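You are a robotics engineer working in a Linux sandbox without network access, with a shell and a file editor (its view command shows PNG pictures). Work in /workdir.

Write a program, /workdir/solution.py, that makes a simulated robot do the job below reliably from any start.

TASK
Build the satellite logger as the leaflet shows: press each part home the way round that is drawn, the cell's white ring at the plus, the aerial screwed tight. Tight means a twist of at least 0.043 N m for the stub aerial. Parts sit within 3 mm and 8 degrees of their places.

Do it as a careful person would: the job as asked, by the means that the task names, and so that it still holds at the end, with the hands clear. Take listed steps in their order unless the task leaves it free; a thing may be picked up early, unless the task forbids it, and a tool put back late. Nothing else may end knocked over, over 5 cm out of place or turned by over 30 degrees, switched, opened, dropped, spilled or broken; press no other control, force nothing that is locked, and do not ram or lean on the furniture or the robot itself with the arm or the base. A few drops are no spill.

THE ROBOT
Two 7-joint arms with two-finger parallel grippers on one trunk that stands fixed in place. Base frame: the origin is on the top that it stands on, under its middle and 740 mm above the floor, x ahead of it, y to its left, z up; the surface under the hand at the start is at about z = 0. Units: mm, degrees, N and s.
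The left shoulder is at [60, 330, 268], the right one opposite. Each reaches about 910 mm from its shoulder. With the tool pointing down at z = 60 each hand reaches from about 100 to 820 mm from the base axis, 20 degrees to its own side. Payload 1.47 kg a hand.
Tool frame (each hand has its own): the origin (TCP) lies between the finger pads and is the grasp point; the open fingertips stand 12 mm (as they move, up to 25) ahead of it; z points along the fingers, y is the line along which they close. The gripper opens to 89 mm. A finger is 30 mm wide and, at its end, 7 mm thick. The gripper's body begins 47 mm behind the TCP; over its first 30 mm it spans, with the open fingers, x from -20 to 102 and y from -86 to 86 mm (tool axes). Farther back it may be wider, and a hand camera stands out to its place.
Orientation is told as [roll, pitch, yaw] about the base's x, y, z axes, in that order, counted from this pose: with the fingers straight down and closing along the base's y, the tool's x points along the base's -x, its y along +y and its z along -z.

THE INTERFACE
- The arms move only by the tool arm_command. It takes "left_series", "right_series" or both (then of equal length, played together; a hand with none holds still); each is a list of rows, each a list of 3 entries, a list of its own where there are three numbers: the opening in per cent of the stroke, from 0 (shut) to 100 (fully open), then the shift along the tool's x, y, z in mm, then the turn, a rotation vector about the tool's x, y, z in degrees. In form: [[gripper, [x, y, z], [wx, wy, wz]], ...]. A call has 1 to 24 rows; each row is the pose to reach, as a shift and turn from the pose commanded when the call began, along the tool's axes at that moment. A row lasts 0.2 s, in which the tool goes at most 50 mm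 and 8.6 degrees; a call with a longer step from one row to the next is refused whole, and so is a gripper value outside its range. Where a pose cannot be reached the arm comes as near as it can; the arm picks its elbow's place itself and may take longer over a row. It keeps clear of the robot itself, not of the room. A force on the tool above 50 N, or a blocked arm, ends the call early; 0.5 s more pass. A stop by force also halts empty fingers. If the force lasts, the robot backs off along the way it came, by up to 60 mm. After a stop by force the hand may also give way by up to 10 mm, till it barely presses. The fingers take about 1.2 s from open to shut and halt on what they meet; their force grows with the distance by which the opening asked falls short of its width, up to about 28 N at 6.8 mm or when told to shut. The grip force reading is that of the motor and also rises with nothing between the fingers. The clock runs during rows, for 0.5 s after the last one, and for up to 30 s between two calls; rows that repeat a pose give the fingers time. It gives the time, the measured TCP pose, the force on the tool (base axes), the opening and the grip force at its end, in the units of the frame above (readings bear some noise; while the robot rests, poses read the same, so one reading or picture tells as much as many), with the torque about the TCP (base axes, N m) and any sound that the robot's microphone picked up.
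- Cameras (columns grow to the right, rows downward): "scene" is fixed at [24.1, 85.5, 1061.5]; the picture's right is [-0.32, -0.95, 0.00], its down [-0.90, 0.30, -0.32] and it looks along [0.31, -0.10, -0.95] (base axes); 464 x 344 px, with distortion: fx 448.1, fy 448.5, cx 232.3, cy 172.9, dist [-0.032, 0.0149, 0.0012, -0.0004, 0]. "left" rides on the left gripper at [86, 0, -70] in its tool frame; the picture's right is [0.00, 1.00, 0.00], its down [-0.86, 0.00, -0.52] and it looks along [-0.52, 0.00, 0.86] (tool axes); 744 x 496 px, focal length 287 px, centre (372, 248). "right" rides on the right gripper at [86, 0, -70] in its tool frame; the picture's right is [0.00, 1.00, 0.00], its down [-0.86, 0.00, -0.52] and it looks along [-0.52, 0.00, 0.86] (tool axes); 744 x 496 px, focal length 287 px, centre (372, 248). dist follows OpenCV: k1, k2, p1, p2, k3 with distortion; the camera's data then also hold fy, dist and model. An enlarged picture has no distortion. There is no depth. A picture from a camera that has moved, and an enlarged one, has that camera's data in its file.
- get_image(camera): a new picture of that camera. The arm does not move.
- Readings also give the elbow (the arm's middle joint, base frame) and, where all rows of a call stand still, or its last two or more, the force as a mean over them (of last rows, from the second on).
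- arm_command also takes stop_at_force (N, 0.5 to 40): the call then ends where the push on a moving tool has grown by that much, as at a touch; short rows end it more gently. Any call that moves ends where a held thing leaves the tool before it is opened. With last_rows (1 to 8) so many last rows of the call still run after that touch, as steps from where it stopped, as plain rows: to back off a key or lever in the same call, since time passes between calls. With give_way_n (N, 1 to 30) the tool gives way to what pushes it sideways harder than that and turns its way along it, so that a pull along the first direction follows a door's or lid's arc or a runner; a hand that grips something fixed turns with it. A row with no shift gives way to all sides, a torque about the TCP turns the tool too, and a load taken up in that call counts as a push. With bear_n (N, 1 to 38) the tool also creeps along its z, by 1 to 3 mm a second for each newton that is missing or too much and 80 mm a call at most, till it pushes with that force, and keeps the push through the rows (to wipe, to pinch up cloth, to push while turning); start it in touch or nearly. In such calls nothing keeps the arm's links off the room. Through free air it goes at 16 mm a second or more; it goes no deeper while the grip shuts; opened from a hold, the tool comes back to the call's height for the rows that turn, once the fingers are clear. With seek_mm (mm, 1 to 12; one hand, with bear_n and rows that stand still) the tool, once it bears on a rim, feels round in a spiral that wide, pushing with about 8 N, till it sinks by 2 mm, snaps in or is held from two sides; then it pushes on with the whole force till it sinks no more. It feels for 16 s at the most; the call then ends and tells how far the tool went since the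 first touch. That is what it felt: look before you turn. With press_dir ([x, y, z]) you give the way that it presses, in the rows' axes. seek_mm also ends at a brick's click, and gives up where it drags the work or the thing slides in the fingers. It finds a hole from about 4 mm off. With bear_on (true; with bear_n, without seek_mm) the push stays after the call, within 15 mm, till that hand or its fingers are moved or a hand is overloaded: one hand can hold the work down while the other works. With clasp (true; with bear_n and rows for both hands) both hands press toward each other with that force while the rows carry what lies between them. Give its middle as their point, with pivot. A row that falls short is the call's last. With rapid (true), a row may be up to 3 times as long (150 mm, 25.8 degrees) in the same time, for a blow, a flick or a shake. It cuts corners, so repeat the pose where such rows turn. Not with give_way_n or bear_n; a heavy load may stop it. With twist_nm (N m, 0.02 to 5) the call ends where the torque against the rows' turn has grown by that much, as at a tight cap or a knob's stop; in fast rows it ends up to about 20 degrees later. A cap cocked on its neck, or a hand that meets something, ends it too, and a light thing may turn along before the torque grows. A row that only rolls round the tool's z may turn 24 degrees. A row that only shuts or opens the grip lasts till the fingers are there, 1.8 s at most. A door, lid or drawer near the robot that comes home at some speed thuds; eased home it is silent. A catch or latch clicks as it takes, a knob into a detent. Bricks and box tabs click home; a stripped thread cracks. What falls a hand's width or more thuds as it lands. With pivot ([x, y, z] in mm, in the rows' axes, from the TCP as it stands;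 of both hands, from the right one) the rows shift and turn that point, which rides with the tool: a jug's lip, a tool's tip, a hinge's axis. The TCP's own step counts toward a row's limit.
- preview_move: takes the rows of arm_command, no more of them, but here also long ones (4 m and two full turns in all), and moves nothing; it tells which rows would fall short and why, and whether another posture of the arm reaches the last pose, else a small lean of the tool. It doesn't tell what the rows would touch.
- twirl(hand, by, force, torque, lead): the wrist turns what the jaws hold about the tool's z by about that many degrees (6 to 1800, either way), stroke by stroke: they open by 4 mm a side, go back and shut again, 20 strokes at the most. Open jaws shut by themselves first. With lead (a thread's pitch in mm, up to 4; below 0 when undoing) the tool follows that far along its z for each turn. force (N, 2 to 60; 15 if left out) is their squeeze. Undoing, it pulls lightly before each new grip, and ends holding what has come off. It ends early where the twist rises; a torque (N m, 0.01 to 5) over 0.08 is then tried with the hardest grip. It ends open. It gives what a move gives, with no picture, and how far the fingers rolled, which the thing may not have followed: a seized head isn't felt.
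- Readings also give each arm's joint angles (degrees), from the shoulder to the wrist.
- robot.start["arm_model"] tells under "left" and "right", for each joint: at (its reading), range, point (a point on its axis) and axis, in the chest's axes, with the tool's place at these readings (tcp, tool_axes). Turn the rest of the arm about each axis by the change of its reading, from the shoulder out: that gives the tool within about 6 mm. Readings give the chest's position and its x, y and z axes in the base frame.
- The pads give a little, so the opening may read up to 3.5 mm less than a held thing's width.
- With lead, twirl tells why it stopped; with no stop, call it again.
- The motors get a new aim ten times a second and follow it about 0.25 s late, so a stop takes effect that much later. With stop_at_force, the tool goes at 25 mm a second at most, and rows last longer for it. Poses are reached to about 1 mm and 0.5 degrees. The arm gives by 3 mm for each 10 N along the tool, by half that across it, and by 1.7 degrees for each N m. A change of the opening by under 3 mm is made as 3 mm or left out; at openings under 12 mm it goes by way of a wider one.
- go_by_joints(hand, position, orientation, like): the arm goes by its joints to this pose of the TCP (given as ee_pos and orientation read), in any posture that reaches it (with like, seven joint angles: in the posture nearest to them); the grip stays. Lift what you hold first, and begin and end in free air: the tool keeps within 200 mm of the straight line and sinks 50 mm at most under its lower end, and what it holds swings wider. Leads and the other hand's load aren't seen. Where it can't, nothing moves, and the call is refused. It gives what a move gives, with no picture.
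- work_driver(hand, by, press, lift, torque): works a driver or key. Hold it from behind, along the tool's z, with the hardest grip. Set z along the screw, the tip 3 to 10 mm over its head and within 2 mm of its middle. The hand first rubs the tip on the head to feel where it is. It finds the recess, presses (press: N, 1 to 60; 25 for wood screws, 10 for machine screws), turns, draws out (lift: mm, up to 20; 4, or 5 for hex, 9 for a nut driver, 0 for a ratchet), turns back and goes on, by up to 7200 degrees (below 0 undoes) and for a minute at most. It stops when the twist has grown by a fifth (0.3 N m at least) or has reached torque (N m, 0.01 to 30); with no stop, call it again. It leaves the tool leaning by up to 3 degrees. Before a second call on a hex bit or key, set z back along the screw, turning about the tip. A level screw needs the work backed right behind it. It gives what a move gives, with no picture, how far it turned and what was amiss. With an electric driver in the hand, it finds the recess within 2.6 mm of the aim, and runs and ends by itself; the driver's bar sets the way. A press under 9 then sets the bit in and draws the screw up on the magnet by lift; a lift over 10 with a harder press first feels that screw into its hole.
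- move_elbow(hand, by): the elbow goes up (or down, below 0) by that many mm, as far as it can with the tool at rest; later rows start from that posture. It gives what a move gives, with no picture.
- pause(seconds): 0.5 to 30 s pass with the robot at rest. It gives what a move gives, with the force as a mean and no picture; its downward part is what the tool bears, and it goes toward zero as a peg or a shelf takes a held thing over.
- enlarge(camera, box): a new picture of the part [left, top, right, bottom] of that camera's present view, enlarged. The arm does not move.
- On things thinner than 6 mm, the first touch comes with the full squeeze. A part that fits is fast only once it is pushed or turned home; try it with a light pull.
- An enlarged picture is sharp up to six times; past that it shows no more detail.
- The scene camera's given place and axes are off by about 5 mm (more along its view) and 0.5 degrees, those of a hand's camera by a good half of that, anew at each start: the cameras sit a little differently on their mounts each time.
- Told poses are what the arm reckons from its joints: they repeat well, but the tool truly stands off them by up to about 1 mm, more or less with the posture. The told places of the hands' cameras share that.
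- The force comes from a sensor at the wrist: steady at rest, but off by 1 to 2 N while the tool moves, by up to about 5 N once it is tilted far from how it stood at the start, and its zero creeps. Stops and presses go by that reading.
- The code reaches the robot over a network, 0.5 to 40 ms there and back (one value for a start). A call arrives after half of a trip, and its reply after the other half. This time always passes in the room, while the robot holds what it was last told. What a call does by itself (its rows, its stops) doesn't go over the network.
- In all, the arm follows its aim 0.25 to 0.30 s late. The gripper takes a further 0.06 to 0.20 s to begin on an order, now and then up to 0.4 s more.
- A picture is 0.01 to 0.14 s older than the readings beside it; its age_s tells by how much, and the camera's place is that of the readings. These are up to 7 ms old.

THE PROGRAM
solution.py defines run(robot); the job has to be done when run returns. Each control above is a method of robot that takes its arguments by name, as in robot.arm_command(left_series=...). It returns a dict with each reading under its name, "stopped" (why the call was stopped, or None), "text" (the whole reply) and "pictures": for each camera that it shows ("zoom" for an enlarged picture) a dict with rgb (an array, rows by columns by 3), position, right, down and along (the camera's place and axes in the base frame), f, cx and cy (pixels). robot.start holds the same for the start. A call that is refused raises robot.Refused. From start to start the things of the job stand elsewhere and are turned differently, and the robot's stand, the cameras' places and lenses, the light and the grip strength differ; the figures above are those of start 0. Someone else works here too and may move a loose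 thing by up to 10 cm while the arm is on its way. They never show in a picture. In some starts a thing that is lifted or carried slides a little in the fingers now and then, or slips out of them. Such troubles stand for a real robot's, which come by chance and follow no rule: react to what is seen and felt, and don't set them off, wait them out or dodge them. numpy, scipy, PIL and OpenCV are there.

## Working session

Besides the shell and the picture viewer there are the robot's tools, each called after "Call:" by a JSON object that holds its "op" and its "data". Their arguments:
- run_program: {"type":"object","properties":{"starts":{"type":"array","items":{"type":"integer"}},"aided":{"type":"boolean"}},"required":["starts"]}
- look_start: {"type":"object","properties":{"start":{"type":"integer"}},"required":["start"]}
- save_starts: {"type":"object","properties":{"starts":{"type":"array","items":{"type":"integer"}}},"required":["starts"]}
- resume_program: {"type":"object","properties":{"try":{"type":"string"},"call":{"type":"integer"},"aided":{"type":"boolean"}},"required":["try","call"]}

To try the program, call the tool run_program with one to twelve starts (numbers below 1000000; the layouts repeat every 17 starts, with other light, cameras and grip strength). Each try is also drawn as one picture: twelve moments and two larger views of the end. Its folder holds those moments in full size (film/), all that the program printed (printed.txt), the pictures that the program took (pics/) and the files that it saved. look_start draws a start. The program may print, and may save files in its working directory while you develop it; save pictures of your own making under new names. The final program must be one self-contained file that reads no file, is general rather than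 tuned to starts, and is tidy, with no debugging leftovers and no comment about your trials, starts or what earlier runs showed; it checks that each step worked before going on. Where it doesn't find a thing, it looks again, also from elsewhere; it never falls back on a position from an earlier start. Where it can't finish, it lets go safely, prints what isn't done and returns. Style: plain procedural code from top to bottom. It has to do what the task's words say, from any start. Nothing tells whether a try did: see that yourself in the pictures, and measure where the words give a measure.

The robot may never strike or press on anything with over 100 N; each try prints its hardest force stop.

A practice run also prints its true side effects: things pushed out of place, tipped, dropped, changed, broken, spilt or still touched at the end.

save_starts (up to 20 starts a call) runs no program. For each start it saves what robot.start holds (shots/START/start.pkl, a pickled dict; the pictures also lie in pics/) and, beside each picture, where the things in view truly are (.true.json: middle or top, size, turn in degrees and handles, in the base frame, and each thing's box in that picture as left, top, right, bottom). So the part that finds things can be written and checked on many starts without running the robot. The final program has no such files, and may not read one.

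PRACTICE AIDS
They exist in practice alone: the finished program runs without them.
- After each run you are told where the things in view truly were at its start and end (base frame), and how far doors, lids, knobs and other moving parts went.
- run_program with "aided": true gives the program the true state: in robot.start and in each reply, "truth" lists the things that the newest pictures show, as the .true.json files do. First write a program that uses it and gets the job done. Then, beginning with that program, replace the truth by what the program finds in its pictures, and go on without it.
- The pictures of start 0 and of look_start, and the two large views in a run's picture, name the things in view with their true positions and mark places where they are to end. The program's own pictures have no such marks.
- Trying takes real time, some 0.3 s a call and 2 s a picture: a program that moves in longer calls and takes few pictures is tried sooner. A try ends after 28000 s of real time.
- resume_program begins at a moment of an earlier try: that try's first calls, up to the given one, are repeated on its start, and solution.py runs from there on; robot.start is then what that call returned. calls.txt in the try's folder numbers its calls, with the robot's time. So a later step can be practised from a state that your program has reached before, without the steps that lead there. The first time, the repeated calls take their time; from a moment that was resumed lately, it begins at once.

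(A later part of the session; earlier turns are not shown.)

```bash
cd /workdir && ls && ls dev tmp | head -150 && wc -l dev/*.py solution.py
```

```text
dev
dev_bak_037
dev_bak_039
dev_bak_040
dev_bak_042
dev_bak_044
dev_bak_045
pics
runs
shots
solution.py
start0
tmp
dev:
base.py
carr.py
close.py
data.py
dbg.py
drop.py
eye.py
find.py
grip.py
head.py
job.py
kin.py
leaf.py
models.py
mot.py
mot0.py
off.py
plan.py
res.py
set.py
sheet.py
t1.py
t10.py
t11.py
t12.py
t13.py
t14.py
t2.py
t3.py
t4.py
t5.py
t6.py
t7.py
t8.py
t9.py
vis.py
world.py

tmp:
a.png
a1.py
a2.py
a3.py
a4.py
a5.py
a6.py
a7.py
b.png
c.png
c1.pkl
c1.py
c2.pkl
c2.py
c3.py
c4.pkl
c4.py
cal.py
coll_rows.pkl
colours.pkl
d.sh
e43.py
e44.py
e45.py
e46.py
e47.py
e48.py
e49.py
ed.py
f0.py
f1.py
f2.py
f3.py
f3_0.pkl
f3_1.pkl
f4.py
f5.py
f6.py
f7.py
f8.py
final.py
final_v1.py
fits0.pkl
fits1.pkl
g1.py
g2.py
g3.py
g4.py
g5.py
g6.py
gains.pkl
h0.py
h1.py
h2.py
h3.py
h4.py
h5.py
h6.py
handeye.pkl
held0.pkl
held1.pkl
hyp0.pkl
hyp1.pkl
i1.py
j1.py
j2.py
j3.py
j4.py
j5.py
j6.py
j7.py
k.py
k1.py
k2.py
k3.py
k4.py
k5.py
k6.py
k7.py
k8.py
k9.py
knob0.pkl
knob1.pkl
l1.py
l2.py
l3.py
lc.py
lf.py
lf2.py
lf3.py
m1.py
m2.py
m3.py
m4.py
m5.py
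m6.py
m7.py
m8.py
m9.py
mk.py
mk7.py
n1.py
n2.py
nov0.pkl
nov1.pkl
o.png
o0.png
o0.txt
o1.png
o1.txt
    42 dev/base.py
    19 dev/carr.py
    18 dev/close.py
     7 dev/data.py
    39 dev/dbg.py
    22 dev/drop.py
   202 dev/eye.py
   202 dev/find.py
    17 dev/grip.py
     9 dev/head.py
   285 dev/job.py
   130 dev/kin.py
    17 dev/leaf.py
   111 dev/models.py
   220 dev/mot.py
    61 dev/mot0.py
    67 dev/off.py
   216 dev/plan.py
    14 dev/res.py
    21 dev/set.py
    34 dev/sheet.py
    28 dev/t1.py
    26 dev/t10.py
    11 dev/t11.py
    37 dev/t12.py
    38 dev/t13.py
    23 dev/t14.py
    28 dev/t2.py
    11 dev/t3.py
    44 dev/t4.py
    24 dev/t5.py
    40 dev/t6.py
    49 dev/t7.py
   132 dev/t8.py
    16 dev/t9.py
   340 dev/vis.py
   109 dev/world.py
  1803 solution.py
  4512 total
```

```bash
cd /workdir && cat dev/find.py
```

```text
# ---------------------------------------------------------------- finding the parts

def over_floor(view, image, area, height):
    """What an image of the view shows at a height above the table, the mat or the carrier, cell by cell."""
    return sum((W.floor[area] == level) * from_above(view, image, area, level + height) for level in (0, MAT_TOP, BOARD_TOP))


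def assembly(carrier=CARRIER_FITTINGS):
    """A model of the carrier and the parts that sit on it, as pairs of model and pose."""
    return [(model, W.carrier @ T) for model, T in [(carrier, np.eye(4))] + W.seated]


def contrast(view):
    """Image of how much each pixel stands out from those around it; what stands on the carrier does not count."""
    image = ((cv2.absdiff(view.balanced, cv2.medianBlur(view.balanced, 55)).max(-1) - np.float32(15)) / 25).clip(0, 1)
    for model, T in assembly():
        image[silhouette(model, T, view, 1.5)] = 0
    return image


def cue(part, view, area):
    """Map of how much the view stands out in the part's colours; for the knob, of its dark top in a bright ring."""
    colours = set(part.colours) - {"black", "slate", "glass", "olive", "metal", "gold"}
    coloured = np.max([likeness(view, colour) for colour in colours], axis=0).clip(0.25)
    found = over_floor(view, contrast(view) * coloured, area, 7)
    if part.name == "knob":
        grey = over_floor(view, view.rgb[..., 1].astype(np.float32), area, 16)
        ring = cv2.circle(np.zeros((15, 15), np.uint8), (7, 7), 7, 1)
        found += grown((cv2.erode(grown(grey, 1), ring) - grown(grey, 3)).clip(0, 30), 4) / 10
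    return found


def blended(map_of):
    """One map out of those that map_of(view, area) makes of the wide views; the nearest view counts most."""
    area, total, weight = window(W.mat[:3, 3], 620), 0, 1e-9
    for view in W.views:
        seen = over_floor(view, 1 - silhouette(*view.blockers[0], view, 3).astype(np.float32), area, 7) > 0.99
        nearness = seen * (400 / np.linalg.norm(GRID[area] - view.pose[:3, 3], axis=-1)) ** 8
        total, weight = total + nearness * map_of(view, area), weight + nearness
    result = np.zeros(CELLS, np.float32)
    result[area] = total / weight * (weight > 1e-2)
    return cv2.GaussianBlur(result * ((W.fixed <= MAT_TOP) | (W.floor > MAT_TOP)), (0, 0), 5)


def spots(merit):
    """The places on the floor where a map has its peaks, each with its merit, the best first."""
    peaks = (merit == grown(merit, 12)) & (merit > 0.05) & (GRID[..., 0] > 0)
    found = zip(GRID[peaks] + W.floor[peaks][:, None] * UP, merit[peaks])
    return sorted((spot for spot in found if not emptied(spot[0])), key=lambda spot: -spot[1])


def rotations(part, step):
    """Orientations in which a part may lie, about step degrees apart."""
    slants = np.arange(0, 181, 1.5 * step)
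    tilts = [turn("y", slant) for slant in slants]
    if not part.round:
        tilts += [turn(axis, sign * slant) for axis, sign in (("y", -1), ("x", 1), ("x", -1)) for slant in slants[1:-1]]
    return [turn("z", yaw) @ R for R in tilts for yaw in range(0, 1 if part.round and abs(R[2, 2]) > 0.99 else 360, step)]


def forms(part, step):
    """The models that the part may show as, each with its orientations."""
    turns = rotations(part, step)
    return [(part, turns)] + [(model, [R for R in turns if abs(angle_between(R[2], UP) - slant) < 1])
                              for model, slant in GUISES if model.name == part.name]


def colour_share(model, T, views):
    """How much (-1 to 1) of what the views should show of the model has its colours."""
    area = np.mean([sum(areas.sum() for _, _, areas in visible_faces(model, T, view)) for view in views])
    return agreement(model, [T], views)[0] / max(area, 1)


def footing(place, radius, lifts):
    """The lowest floor near a place, and the heights over it that lie by these lifts over any floor there."""
    floors = np.unique(W.floor[window(place, radius)])
    return np.r_[place[:2], floors[0]], np.add.outer(floors - floors[0], lifts).ravel()


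def rough_fits(part, place, merit):
    """How well the part fits into the wide views near a place, and where; the knob is too small and plain for that."""
    views = nearest_views(W.views, place + 10 * UP, 3)
    if part.name == "knob":
        yield merit, place + part.middle
    for model, turns in forms(part, 30) if len(views) > 1 and part.name != "knob" else ():
        T = search(model.rough, views, *footing(place, 14, (0, 6)), turns, 2, min(0.7 * part.size, 26))[0][1]
        T = polish(model.rough, T, views, (2, 2, 2, 10, 10, 10), 4)
        T, share = refine(model.rough, T, views, (3, 2.5, 2), (2, 2, 2, 6, 6, 6))
        yield share + (colour_share(model.rough, T, views) + merit) / 4, apply(T, part.middle)


def sightings(part, on_carrier):
    """The places, on the carrier or off it, where the wide views show something like the part, the likeliest first."""
    hints, places = [hint for hint in spots(blended(partial(cue, part))) if (hint[0][2] > MAT_TOP) == on_carrier], []
    found = [entry for hint in hints[:6 if on_carrier else 16] for entry in rough_fits(part, *hint)]
    for view in W.views:
        view.maps.clear()
    for _, place in sorted(found, key=lambda entry: -entry[0]):
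        if not emptied(place) and not mounted(place) and all(np.linalg.norm(place - earlier) > 15 for earlier in places):
            places.append(place)
    return places


def emptied(place):
    """Whether a part has been taken from the place since the wide views were made."""
    return any(np.linalg.norm((place - middle)[:2]) < 14 for middle in W.taken)


def mounted(place):
    """Whether the place lies within or right under a part that is already in its seat."""
    return any((np.abs(apply(np.linalg.inv(W.carrier @ seat), point) - part.grip.middle) < part.grip.half.clip(6)).all()
               for part, seat in W.seated for point in (place, place + 7 * UP))


def difference(part, A, B):
    """How far (mm) the part's corners lie apart in two poses, at the most; a round part is taken by its axis."""
    points = np.outer(part.hull[:, 2], UP) if part.round else part.hull
    return np.linalg.norm(apply(A, points) - apply(B, points), axis=1).max()


def fit(part, views, place, radius):
    """The model and pose of the part near a place that explain the views best, and how well its edges and colours show."""
    results, blockers = [], assembly() if W.floor[window(place, radius)].max() > MAT_TOP else []
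    for model, turns in forms(part, 15):
        picks = []
        for _, T in search(model.rough, views, *footing(place, radius, (0, 5, 10)), turns, 1.6, radius):
            if len(picks) < 8 and all(difference(part, T, pick) > 9 for pick in picks):
                picks.append(T)
        for T in picks:
            T = polish(model.rough, T, views, (1.5, 1.5, 2, 8, 8, 6))
            for reaches in ((2, 2, 1.5, 1.2), (1.2, 1, 0.7, 0.6)):
                T, share = refine(model, T, views, reaches, (2, 2, 2, 6, 6, 6), blockers=blockers)
            results.append((model, T, share, colour_share(model, T, views)))
    model, T, share, colours = max(results, key=lambda result: sum(result[2:]))
    return model, T, share + colours / 8


def mistaken(part, middle, evidence, views):
    """Whether another of the parts that are still loose explains clearly better what the views show at a place."""
    for name in {name for name, _, _ in STEPS[len(W.seated):]} - {part.name}:
        rival, P, rivals_evidence = fit(PARTS[name], views, middle, 14)
        log('  rival', name, rivals_evidence, apply(P, rival.middle) - middle)
        if rivals_evidence > evidence + 0.08 and np.linalg.norm(apply(P, rival.middle) - middle) < 16:
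            return True
    return False


def inspect(part, place, radius, doubt):
    """Look closely at a place and map it; the part's pose if it lies there."""
    views = look_closely(np.r_[place[:2], W.floor[cells(place)] + 10], 50)
    fits = [fit(part, views, place, radius)]
    if fits[0][2] < 0.7:
        fits.append(fit(part, views, place, radius + 13))
    W.guise, P, evidence = max(fits, key=lambda result: result[2])
    middle = apply(P, part.middle)
    log('inspect', part.name, place, middle, 'evidence', evidence, 'tilt', angle_between(P[:3, 2], UP))
    if evidence < 0.58 - doubt or mounted(middle) or (evidence < 0.7 and mistaken(part, middle, evidence, views)):
        return None
    W.taken.append(middle)
    under, floor = window(middle, 14), W.floor[cells(middle)]
    W.loose[under] = 0
    map_low_things(views, window(place, 45), 2, [(part, P)])
    if apply(P, part.hull)[:, 2].min() > floor + 1.5:  # it hides the nest that it sits in
        W.loose[under] = np.maximum(W.loose[under], floor + 0.5)
    if part.name == "aerial" and P[2, 2] > 0.9:
        stamp(W.loose, CUP, shifted(P, 2 * UP))
    return P


def newcomers(part):
    """The places where something in the part's colours has turned up since the work on it began."""
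    merit = (W.contrast - grown(W.contrast_before, 3)).clip(0) * (0.3 + blended(partial(cue, part)) / (W.contrast + 0.05))
    return [place for place, strength in spots(merit) if strength > 0.25]


def fresh_first(places):
    """Ranked places, with those that have been looked at before moved back."""
    looks = [sum(np.linalg.norm((place - earlier)[:2]) < 15 for earlier, _ in W.looks) for place in places]
    return [places[index] for index in np.argsort(np.arange(len(places)) + 3.5 * np.array(looks))]


def places_to_look(part, last_seen):
    """Where the part was last or seems to be, then what new surveys suggest; each with its radius and the doubt allowed."""
    near = np.clip(0.6 * part.size, 12, 26)
    yield from product(sightings(part, False)[:4], [near], [0]) if last_seen is None else [(last_seen, 32, 0.01)]
    for count, doubt in ((2, 0.02), (3, 0.035), (4, 0.05)):
        survey()
        yield from product(fresh_first(newcomers(part))[:count], [near + 5], [doubt])
        yield from product(fresh_first(sightings(part, False))[:2 * count - 1], [near], [doubt])
        yield from product(fresh_first(sightings(part, True))[:count], [near], [doubt])


def find(part, last_seen):
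    """The part's pose; places that no hand gets to see are passed over."""
    for place, radius, doubt in places_to_look(part, last_seen):
        with suppress(Trouble):
            P = inspect(part, place, radius, doubt)
            if P is not None:
                return P
    raise Lost(f"the {part.name} is nowhere to be seen")
```

```bash
cd /workdir && cat dev/job.py dev/eye.py
```

```text
# ---------------------------------------------------------------- handling a part

# How a part may have slid (mm) and swung (degrees) in the fingers, and the aims (mm) at a seat, one after the other.
SLIDES = (0, 3, 6, -3)
SWINGS = (0, -4, 4, -10, 10, -17, 17)
SEARCH = ((0, 0), (0, 0), (1.3, 0), (-1.3, 0), (0, 1.3), (0, -1.3), (2.6, 0), (-2.6, 0), (0, 0))


def squared(part, held):
    """A pose in the hand as the flat pads leave it: square to them and half way between them."""
    axis = held[:3, np.abs(held[1, :3]).argmax()]
    R = Rotation.align_vectors([[0, np.sign(axis[1]), 0]], [axis])[0].as_matrix()
    middle = apply(held, part.grip.middle)
    return shifted(about(middle, R) @ held, [0, -middle[1], 0])


def take_hold(part, plan):
    """Shut the fingers on the part as planned; gives its pose in the hand."""
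    hand = plan.hand
    open_to(hand, plan.opening)
    travel(hand, plan.start @ plan.grasp @ frame([0, 0, -22]))
    view = look(hand, apply(plan.start, part.middle), 0.5 * part.size + 22)
    P, share = refine(W.guise, plan.start, [view], (2, 2, 1.5, 1, 0.6), (1.5, 1.5, 0.5, 1, 1, 2),
                      blockers=assembly(CARRIER_ROUGH))
    log('pre', sb(plan.start, P), share)
    W.failed += [P @ plan.grasp, P @ plan.grasp @ FLIP]
    if share < 0.38:
        raise Trouble("it no longer lies where it was")
    settle(hand, P @ plan.grasp @ frame([0, 0, -7]))
    move(hand, P @ plan.grasp, stride=3, stop_at_force=8)
    log('at', sb(P @ plan.grasp, tool(hand)), st(hand))
    if step_between(tool(hand), P @ plan.grasp)[2] > 2:
        raise Trouble("the fingers met something")
    open_to(hand, 0)
    log('shut', st(hand), plan.size)
    if not (holds(hand) if plan.kind == "shift" else -3.5 < width(hand) - plan.size < 2):
        open_to(hand, plan.opening)
        raise Trouble("the fingers did not close on it")
    del W.failed[-2:]
    return squared(part, np.linalg.inv(tool(hand)) @ P)


def lift(hand):
    if shift(hand, 25 * UP, stride=10) or not holds(hand):
        raise Trouble("it did not come up")


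def measure_held(hand, part, held, view, slides=(0,)):
    """The part's pose in the hand as the view shows it. One view shows depth badly, so only the given slides are tried."""
    slender, T, held, results = part.name == "aerial", tool(hand), squared(part, held), []
    for aside, down, swing_by in [(0, 0, 0)] if slender else product((0, -3, 3), slides, SWINGS):
        start = T @ frame([aside, 0, down]) @ about(apply(held, part.middle), turn("y", swing_by)) @ held
        freedom = (2, 0.5, 0.05, 0.05, 1.5 if swing_by else 0.1, 0.04)
        P, share = refine(part, start, [view], (2.5, 2, 1.5, 1, 0.6, 0.6), freedom, T[:3, :3])
        unlikely = 0.01 * abs(down) + 0.008 * abs(swing_by) + 0.02 * difference(part, P, T @ held)
        results.append((share + 0.7 * colour_share(part, P, [view]) - unlikely, share, np.linalg.inv(T) @ P))
    _, share, measured = max(results, key=lambda result: result[0])
    log('held', sb(np.eye(4), measured @ np.linalg.inv(held)), 'mid', apply(measured, part.middle) - apply(held, part.middle), share, 'plain', results[0][1])
    if not holds(hand) or share < (0.15 if slender else 0.3):
        raise Trouble("it is not in the hand as it should be")
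    return measured


def lower_to_touch(hand, depth):
    """Lower the hand in small steps until what it holds rests on something."""
    zero = force(hand)
    for _ in range(int(depth / 0.8)):
        if shift(hand, -0.8 * UP) or (force(hand) - zero)[2] > 1.2:
            return


def set_down(part, plan, held):
    """Put the part where the plan has it rest, and let go of it."""
    hand = plan.hand
    travel(hand, shifted(plan.goal @ np.linalg.inv(held), 16 * UP))
    if plan.kind == "turn" and not face_down(part, plan.start):
        held = measure_held(hand, part, held, look(hand, apply(tool(hand) @ held, part.middle), 0.5 * part.size + 22), SLIDES)
    settle(hand, shifted(plan.goal @ np.linalg.inv(held), 2.5 * UP))
    lower_to_touch(hand, 7)
    log('down', sb(plan.goal, tool(hand) @ held), st(hand))
    W.last_seen = apply(tool(hand) @ held, part.middle)
    open_to(hand, 2 * np.abs(apply(held, part.hull)[:, 1]).max() + 8)
    move(hand, tool(hand) @ frame([0, 0, -25]))


def press(hand, aim, limit, rim=np.inf):
    """Push straight down over a point, giving way sideways, until something snaps or the push has reached the limit (N).

    A hard stop above the height rim ends the push early. Gives the height of the first touch.
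    """
    zero, asked, touch = force(hand), tool(hand)[:3, 3], None
    inward = unit(np.array([60, 330 * SIDE[hand]]) - aim[:2])
    for _ in range(24):
        load, here = force(hand) - zero, tool(hand)[:3, 3]
        touch = here[2] + load[2] / 30 if touch is None and load[2] > 2 else touch
        if W.snapped or load[2] > limit - 2 or here[2] < aim[2] - 4 or (load[2] > 12 and here[2] > max(rim, touch - 0.8)):
            break
        down = min(3.0 if touch is None else 2.2, (limit - load[2]) / 2.4)
        sideways = 0.6 * (aim[:2] - here[:2]) if touch is None else (load[:2] + down * inward) / 6
        stopped = command(hand, [np.r_[np.r_[sideways, -down] @ tool(hand)[:3, :3], 0, 0, 0]])["stopped"]
        asked = tool(hand)[:3, 3] if stopped else asked + np.r_[sideways, -down]
        log('  press', np.round(tool(hand)[:3, 3] - aim, 1), np.round(force(hand) - zero, 1))
        if stopped:
            break
    shift(hand, 0.85 * (tool(hand)[:3, 3] - asked), stride=6)
    log('  eased', np.round(tool(hand)[:3, 3] - aim, 1), np.round(force(hand) - zero, 1))
    return touch


def gap_at_seat(hand, part, seat):
    """How far the part stands above its seat, as the hand's camera shows it; infinite if it is not in the seat."""
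    goal = W.carrier @ seat
    view = look(hand, apply(goal, part.middle), 50)
    sight_carrier(view, [(part, goal), (part, shifted(goal, 5 * UP))])
    goal = W.carrier @ seat
    P, share = max((refine(part, shifted(goal, gap * UP), [view], (2, 1.5, 1, 0.6, 0.6), (0.4, 0.4, 4, 2, 2, 2))
                    for gap in (0, 2.5, 5, 7.5)), key=lambda result: result[1])
    log('gap', sb(goal, P), share)
    return P[2, 3] - goal[2, 3] if share > 0.4 else np.inf


def enter(part, plan, held, entry):
    """Bring the part over its seat and push it in, at least so far that it stays there.

    Where it stands up on the rim, that tells how far it reaches out of the hand; it is then aimed anew.
    """
    hand, local, slides = plan.hand, np.linalg.inv(W.carrier) @ plan.goal, SLIDES
    travel(hand, shifted(W.carrier @ local @ np.linalg.inv(held), (entry + 12) * UP))
    for offset in SEARCH:
        view = look(hand, apply(W.carrier @ local, part.middle * (part.name != "aerial")) + 8 * UP, 50)
        held = measure_held(hand, part, held, view, slides)
        if not sight_carrier(view, [(part, tool(hand) @ held)]):
            survey()
            travel(hand, shifted(W.carrier @ local @ np.linalg.inv(held), (entry + 12) * UP))
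            continue
        home = W.carrier @ local @ np.linalg.inv(held) @ frame([*offset, 0])
        settle(hand, shifted(home, (entry + 6) * UP))
        W.snapped = False
        touch = press(hand, home[:3, 3], 11 if part.name == "aerial" else 30, home[2, 3] + entry - 3)
        left, early = tool(hand)[2, 3] - home[2, 3], np.nan if touch is None else touch - home[2, 3] - entry
        log('enter', part.name, offset, 'early', early, 'left', left, W.snapped)
        if W.snapped or left < (2 if early < -2 and not part.round else entry - 3.5 + np.clip(early, 0, 1)):
            return
        if early > -2 and left > entry + early - 1:
            held, slides = frame([0, 0, early]) @ held, (0,)
        shift(hand, 12 * UP)
    raise Trouble("it would not go into its seat")


def screw_tight(hand):
    """Twirl the aerial down its thread, then turn on by degrees; tells whether the wrist felt well over the twist asked for."""
    for _ in range(5):
        log('before twirl', joints(hand))
        stopped = call("twirl", hand=hand, by=720, force=15, torque=0.06, lead=0.7)["stopped"]
        W.opening[hand] = width(hand)
        log('twirl', st(hand), joints(hand))
        if width(hand) < 4:
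            raise Trouble("it has left the fingers")
        if stopped:
            zero, twists = np.array(W.readings[hand + "_wrist_torque"]), [0, 0]
            open_to(hand, 0)
            while len(twists) < 10 and np.mean(twists[-2:]) < 0.075:
                command(hand, [[0, 0, 0, 0, 0, np.radians(3)]])
                twists.append((zero - W.readings[hand + "_wrist_torque"]) @ tool(hand)[:3, 2])
            log('twists', np.array(twists))
            if np.mean(twists[-2:]) > 0.06:
                return True
    return False


def press_from_above(hand, part, seat):
    """Push the part home with the tips of the shut fingers."""
    goal = W.carrier @ seat
    T = frame([*goal[:2, 3], apply(goal, part.hull)[:, 2].max() + fingertip(0)], tool(hand)[:3, :3])
    move(hand, shifted(T, 22 * UP))
    open_to(hand, 0)
    settle(hand, shifted(T, 9 * UP))
    press(hand, T[:3, 3], 45)
    shift(hand, 15 * UP)
    open_to(hand, 45)


def make_fast(part, plan, seat):
    """Screw the part tight or push it home in its seat, let go of it, and see that it sits there."""
    hand = plan.hand
    fast = screw_tight(hand) if part.name == "aerial" else W.snapped
    open_to(hand, plan.size + 6)
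    W.last_seen = apply(W.carrier @ seat, part.middle)
    shift(hand, 22 * UP)
    gap = gap_at_seat(hand, part, seat)
    if not fast and part.name != "aerial" and gap < np.inf:
        press_from_above(hand, part, seat)
        gap = gap_at_seat(hand, part, seat)
    if not (fast and gap < 2.5 if part.name == "aerial" else W.snapped or gap < 1.2):
        raise Trouble("it does not sit home")


def let_go(hand):
    """Get the hand clear after a mishap; what it still holds is laid on a bare place, or else right below."""
    if holds(hand):
        shift(hand, 25 * UP)
        for place, yaw in product(free_places(tool(hand)[:3, 3]), (0, 45, -45, 90, -90)):
            T = frame(place + 75 * UP, turn("z", yaw) @ tool(hand)[:3, :3])
            if strain(hand, T) + hand_cost(shifted(T, -40 * UP), width(hand) + 8) < 4:
                with suppress(Trouble):
                    travel(hand, T)
                break
        shift(hand, (W.floor[cells(tool(hand)[:3, 3])] + 10 - tool(hand)[2, 3]) * UP, stride=3, stop_at_force=6)
    W.last_seen = tool(hand)[:3, 3] if W.opening[hand] == 0 else W.last_seen
    open_to(hand, max(W.opening[hand], width(hand) + 8))
    if tool(hand)[2, 3] < CRUISE - 10:
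        move(hand, tool(hand) @ frame([0, 0, -25]))


def withdraw(hand):
    """Take the hand well clear of the work."""
    open_to(hand, max(W.opening[hand], width(hand) + 8))
    move(hand, hover(hand, tool(hand), 280))


def mount(part, seat, entry):
    """Find a part, turn it upright if need be, and make it fast in its seat."""
    W.last_seen, W.failed, W.looks, W.shifts, W.contrast_before = None, [], [], 0, W.contrast
    W.barred = {hand: [] for hand in HANDS}
    for _ in range(16):
        try:
            P = find(part, W.last_seen)
            W.last_seen, W.snapped = apply(P, part.middle), False
            plan = choose_plan(part, P, W.carrier @ seat)
            log('plan', part.name, plan.hand, plan.kind, plan.cost, 'lean', angle_between((plan.start @ plan.grasp)[:3, 2], -UP), 'to tilt', tilt(plan.goal, seat), plan.goal[:3, 3])
            held = take_hold(part, plan)
            if plan.kind != "seat":
                lift(plan.hand)
                set_down(part, plan, held)
                W.shifts = W.shifts + 1 if plan.kind == "shift" else 0
                continue
            if difference(part, P, shifted(W.carrier @ seat, 1.5 * UP)) > 3.5:
                lift(plan.hand)
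                enter(part, plan, held, entry)
            make_fast(part, plan, seat)
            W.seated.append((part, seat))
            map_fixed_things()
            return
        except (Trouble, W.robot.Refused) as trouble:
            print(f"{part.name}: {trouble}; trying again")
            log('trouble', st(W.active))
            let_go(W.active)
    raise Lost(f"all attempts at the {part.name} failed")


def get_ready(robot):
    """Set up what the program knows, and look over the workplace."""
    W.robot, W.readings, W.active, W.snapped, W.way_back = robot, dict(robot.start), "left", False, {}
    W.opening, W.correction = {hand: 88.8 for hand in HANDS}, {hand: np.eye(4) for hand in HANDS}
    W.carrier, W.contrast, W.surveys, W.seated, W.calibrated, W.barred = None, None, 0, [], [], {hand: [] for hand in HANDS}
    scene = call("get_image", camera="scene")["pictures"]["scene"]
    W.mat = find_mat([make_view(scene, gain=white_balance([scene["rgb"]]))])
    W.leaflet, W.loose = W.mat @ frame([160, 0, 0]), np.zeros(CELLS, np.float32)
    map_fixed_things()
    W.parked = {hand: limbs(hand, posture(hand, parking_pose(hand))) for hand in HANDS}
    for _ in range(3):
        try:
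            park(other(W.active))
            survey()
            return
        except Trouble as trouble:
            print(f"{trouble}; trying again")
    raise Lost("the workplace could not be made out")


def run(robot):
    """Take the leaflet's steps in their order, and leave the hands clear."""
    try:
        get_ready(robot)
        for name, seat, entry in STEPS[len(W.seated):]:
            mount(PARTS[name], seat, entry)
            log('DONE', name)
    except (Lost, Trouble, robot.Refused) as reason:
        print(f"Stopped: {reason}. Not done:", ", ".join(name for name, _, _ in STEPS[len(W.seated):]))
    finally:
        dump()
    with suppress(robot.Refused):
        withdraw(W.active)


# ---------------------------------------------------------------- looking

CAMERA = frame([86, 0, -70], np.array([[0, -0.8562, -0.5166], [1, 0, 0], [0, -0.5166, 0.8562]]))
FOCAL, PICTURE = 287.3, np.array([744, 496])


def take_picture(hand, point=None, radius=None):
    """A picture of the hand's camera, enlarged round a point if one is given, with the hand's pose and fingers."""
    if point is None:
        picture = call("get_image", camera=hand)["pictures"][hand]
    else:
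        local = apply(np.linalg.inv(tool(hand) @ CAMERA @ W.correction[hand]), point)
        half = np.clip(radius * FOCAL / local[2], 42, 248) * np.array([1.5, 1])
        low = np.clip(PICTURE / 2 + FOCAL * local[:2] / local[2] - half, 0, PICTURE - 2 * half)
        picture = call("enlarge", camera=hand, box=np.r_[low, low + 2 * half].astype(int).tolist())["pictures"]["zoom"]
    return dict(picture, hand=hand, fingers=(gripper(round(width(hand))), tool(hand)))


def picture_from(hand, T, point=None, radius=None):
    """A picture from a tool pose, with empty fingers opened out of the way."""
    travel(hand, T)
    if width(hand) < 85 and not holds(hand):
        open_to(hand, 89)
    return take_picture(hand, point, radius)


def view_of(picture):
    hand = picture["hand"]
    return make_view(picture, W.correction[hand], W.gain[hand], W.mat, [picture["fingers"]])


def look(hand, point, radius):
    return view_of(take_picture(hand, point, radius))


def viewpoint(point, yaw, offset):
    """Tool pose, fingers down, that puts a point at an offset from the camera along the tool's axes."""
    R = turn("z", yaw) @ DOWN
    return frame(point - R @ (CAMERA[:3, 3] + offset), R)


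def view_cost(hand, T, point):
    """Cost of a viewpoint: the arm's strain, and what stands in the hand's way or in the line of sight."""
    sight = np.linspace(point + 10 * UP, apply(T, CAMERA[:3, 3]), 40)
    index = cells(sight)
    hiding = (W.fixed[index] > sight[:, 2]) | (W.loose[index] > sight[:, 2].clip(point[2] + 55))
    cost = 2 * hiding.any() + 15 * hiding.mean() + 3 * hand_cost(shifted(T, [12, 0, -22]), 89)
    return cost + strain(hand, T) if cost < np.inf else cost


def look_closely(point, radius):
    """Three enlarged views of a place from different sides; each time from other sides than the last."""
    options, best = [], (np.inf,)
    yaws, heights, aheads, asides = range(0, 360, 30), (200, 260, 330), (0, -0.25), (0, -0.35, 0.35, -0.6, 0.6)
    earlier = [side for place, side in W.looks if np.linalg.norm(point - place) < 25]
    for hand, yaw, height, ahead, aside in product(HANDS, yaws, heights, aheads, asides):
        offsets = height * (np.array([[-0.09, -0.4, 1], [-0.47, 0, 1], [-0.09, 0.4, 1]]) + [ahead, aside, 0])
        repeats = sum(abs((yaw - side + 180) % 360 - 180) < 70 for side in earlier)
        turning = angle_between(tool(hand)[:3, 0], -turn("z", yaw)[:, 0]) / 900 + 0.3 * (hand != W.active)
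        options.append((height / 150 - 2 * ahead + 1.5 * abs(aside) + 0.6 * repeats + turning, hand, yaw, offsets))
    for cost, hand, yaw, offsets in sorted(options, key=lambda option: option[0]):
        poses = [viewpoint(point, yaw, offset) for offset in offsets]
        for T in poses:
            cost += view_cost(hand, T, point) / 3 if cost < best[0] else 0
        if cost < best[0]:
            best = cost, hand, yaw, poses
    if best[0] == np.inf:
        raise Trouble("no hand can look at it")
    _, hand, yaw, poses = best
    W.looks.append((point, yaw))
    return [view_of(picture_from(hand, T, point, radius)) for T in poses]


# ---------------------------------------------------------------- the workplace

def find_mat(views):
    """The mat's rough pose. What is not blue counts little against it, since an arm may stand in between."""
    for view in views:
        view.maps["mat"] = likeness(view, "mat").clip(-0.15)
    return search(MAT, views, np.array([330.0, 0, 0]), (0,), [turn("z", yaw) for yaw in range(-16, 17, 2)], 5, 260)[0][1]


def survey_pictures():
    """Pictures of the whole table, each half by the hand on its side; each time from other places than the last."""
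    pictures, (height, offset) = [], ((240, 0), (275, 45), (215, -45))[W.surveys % 3]
    W.surveys += 1
    for hand in (W.active, other(W.active)):
        for ahead, aside in ((400, 120), (400, 370), (270, 370), (250, 120)):
            place = [ahead + abs(offset) / 2, W.mat[1, 3] + SIDE[hand] * aside + offset, height]
            poses = [pointing_down(place, yaw) for yaw in (180, 150, 210, 120, 240)]
            pictures += [picture_from(hand, T) for T in [T for T in poses if strain(hand, T) + hand_cost(T, 89) < 3][:1]]
    return pictures


def nearest_views(views, point, count):
    """The views that see a point from nearest by, past the fingers."""
    able = [view for view in views
            if inside(view, project(view, point)[0], 15) and not blocked(view, point[None], view.blockers)[0]]
    return sorted(able, key=lambda view: np.linalg.norm(view.pose[:3, 3] - point))[:count]


def find_carrier(views):
    """The carrier's rough pose; once it is known, it is taken to have turned by less than a right angle since."""
    middle = shifted(W.mat, (BOARD_TOP - 1.6) * UP)[:3, 3]
    turns = [R for R in (turn("z", yaw) for yaw in range(0, 360, 5)) if W.carrier is None or R[:, 0] @ W.carrier[:3, 0] > 0]
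    views = nearest_views(views, middle, 3)
    score, T = search(CARRIER_ROUGH, views, middle, (0,), turns, 3, 190)[0]
    if score < 6000:
        raise Trouble("the carrier board is not in sight")
    return polish(CARRIER_ROUGH, T, views, (2, 2, 0, 0, 0, 2))


def align_print(view, T, reach):
    """The carrier's pose shifted, by up to reach (mm), so that its white print lies on the view's bright lines."""
    grey, scale = view.rgb.astype(np.float32).mean(2), view.f / project(view, T[:3, 3])[1]
    lines = cv2.GaussianBlur((grey - cv2.GaussianBlur(grey, (0, 0), 2 * scale)).clip(0, 40), (0, 0), 0.7 * scale)
    marks = CARRIER.faces[(CARRIER.colours[CARRIER.faces[:, 7].astype(int)] == "silk") & (CARRIER.faces[:, 5] > 0), :3]
    across = np.arange(-reach, reach + 1.0)
    shifts = np.array(np.meshgrid(across, across, across[1::2] * 0.7)).reshape(3, -1).T
    pixels = project(view, apply(T, marks) + shifts[:, None])[0]
    return shifted(T, shifts[(sample(lines, pixels) * inside(view, pixels)).sum(1).argmax()])


def calibrate(hand):
    """Correct the place of a hand's camera, and the carrier's pose, from three views of the carrier."""
    middle, views = W.carrier[:3, 3], []
    for yaw in (90, 180, 270):
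        travel(hand, viewpoint(middle, bearing(hand, middle) + SIDE[hand] * yaw, [-55, 0, 205]))
        views.append(look(hand, middle, 120))
    seen = [align_print(view, W.carrier, 10) for view in views]

    def errors(values):
        correction, carrier = nudge(np.eye(4), values[:6]), nudge(W.carrier, values[6:])
        gaps = [step_between(carrier, view.told @ correction @ np.linalg.inv(view.pose) @ T) for view, T in zip(views, seen)]
        return np.r_[np.ravel(gaps * np.array([4, 4, 4, 400, 400, 400])), values[:6] / [2.5, 2.5, 6, 0.005, 0.005, 0.005],
                     (carrier[2, 3] - BOARD_TOP) / 0.3, carrier[2, :2] / 0.003]

    for reaches in ((2, 2, 1.5, 1, 1, 0.6), (1.5, 1, 1, 0.6)):
        seen, shares = zip(*(refine(CARRIER, T, [view], reaches, (5, 5, 5, 2, 2, 2)) for view, T in zip(views, seen)))
        values = least_squares(errors, np.zeros(12), loss="cauchy", f_scale=2).x
        correction, carrier = nudge(np.eye(4), values[:6]), nudge(W.carrier, values[6:])
        seen = [view.pose @ np.linalg.inv(view.told @ correction) @ carrier for view in views]
    if np.median(shares) < 0.45:
        raise Trouble("the carrier board does not show clearly")
    W.correction[hand], W.carrier = correction, carrier
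    W.calibrated.append(hand)


def sight_carrier(view, blockers):
    """Note the carrier's pose as one view shows it; tells whether it is about where it was."""
    blockers = blockers + [(part, W.carrier @ seat) for part, seat in W.seated]
    T, share = max((refine(CARRIER, start, [view], (2, 2, 1.5, 1, 0.6, 0.6), (2, 2, 0.7, 0.1, 0.1, 1), blockers=blockers)
                    for start in (W.carrier, align_print(view, W.carrier, 8))), key=lambda result: result[1])
    log('carrier', sb(W.carrier, T), share)
    if share > 0.42:
        ray = view.pose[:3, 2] / view.pose[2, 2]
        W.carrier = frame(T[:3, 3] + ray * (BOARD_TOP - T[2, 3]), turn("z", np.degrees(np.arctan2(T[1, 0], T[0, 0]))))
    return share > 0.42


def find_leaflet(views):
    """The pose of the middle of the leaflet's foot, by the nearest long, dark line behind the mat."""
    area = window(apply(W.mat, [180, 0, 0]), 380)
    lines = 0
    for view in views:
        grey = view.rgb.astype(np.float32).mean(2)
        darkness = cv2.GaussianBlur(grey, (0, 0), 2) - cv2.GaussianBlur(grey, (0, 0), 0.7)
        lines += from_above(view, darkness.clip(-6, 6), area, 0)
    trials = np.array(list(product(range(159, 205), range(-120, 121, 20), np.arange(-4, 4.1, 0.5))))
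    poses = [W.mat @ frame([ahead, aside, 0], turn("z", yaw)) for ahead, aside, yaw in trials]
    points = np.array([apply(T, np.outer(np.arange(-205, 206, 5), [0, 1, 0])) for T in poses]) - GRID[area][0, 0]
    strengths = sample(lines, points[..., 1::-1]).mean(1)
    return poses[np.argmax(strengths / strengths.max() - 0.02 * trials[:, 0])]


def survey():
    """Look over the table and map it anew; the first time, also calibrate the cameras."""
    pictures, W.views, W.taken = survey_pictures(), [], []
    if W.carrier is None:
        W.gain = {hand: white_balance([picture["rgb"] for picture in pictures if picture["hand"] == hand]) for hand in HANDS}
        W.mat = find_mat([view_of(picture) for picture in pictures])
    seen = find_carrier([view_of(picture) for picture in pictures])
    if W.carrier is None or np.linalg.norm(step_between(W.carrier, seen) * [1, 1, 0, 0, 0, 120]) > 7:
        W.carrier = seen
    map_fixed_things()
    for hand in (W.active, other(W.active)):
        if hand not in W.calibrated:
            calibrate(hand)
    W.mat = refine(MAT, W.mat, [view_of(picture) for picture in pictures], (16, 12, 8, 5, 3, 2), (30, 30, 0.01, 0.01, 0.01, 5),
                   blockers=[(CARRIER_FOOT, W.carrier)])[0]
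    W.views = [view_of(picture) for picture in pictures]
    if W.contrast is None:
        W.leaflet = find_leaflet(W.views)
    map_fixed_things()
    W.contrast = blended(lambda view, area: over_floor(view, contrast(view), area, 7))
    map_cloth(W.views, window(W.mat[:3, 3], 620))
    map_low_things(W.views, window(W.mat[:3, 3], 620), 4)
    for place in sightings(PARTS["aerial"], False)[:1]:
        W.loose[window(place, 8)] = place[2] + 32
    log('survey', W.mat[:3, 3], W.carrier[:3, 3], W.leaflet[:3, 3])
```

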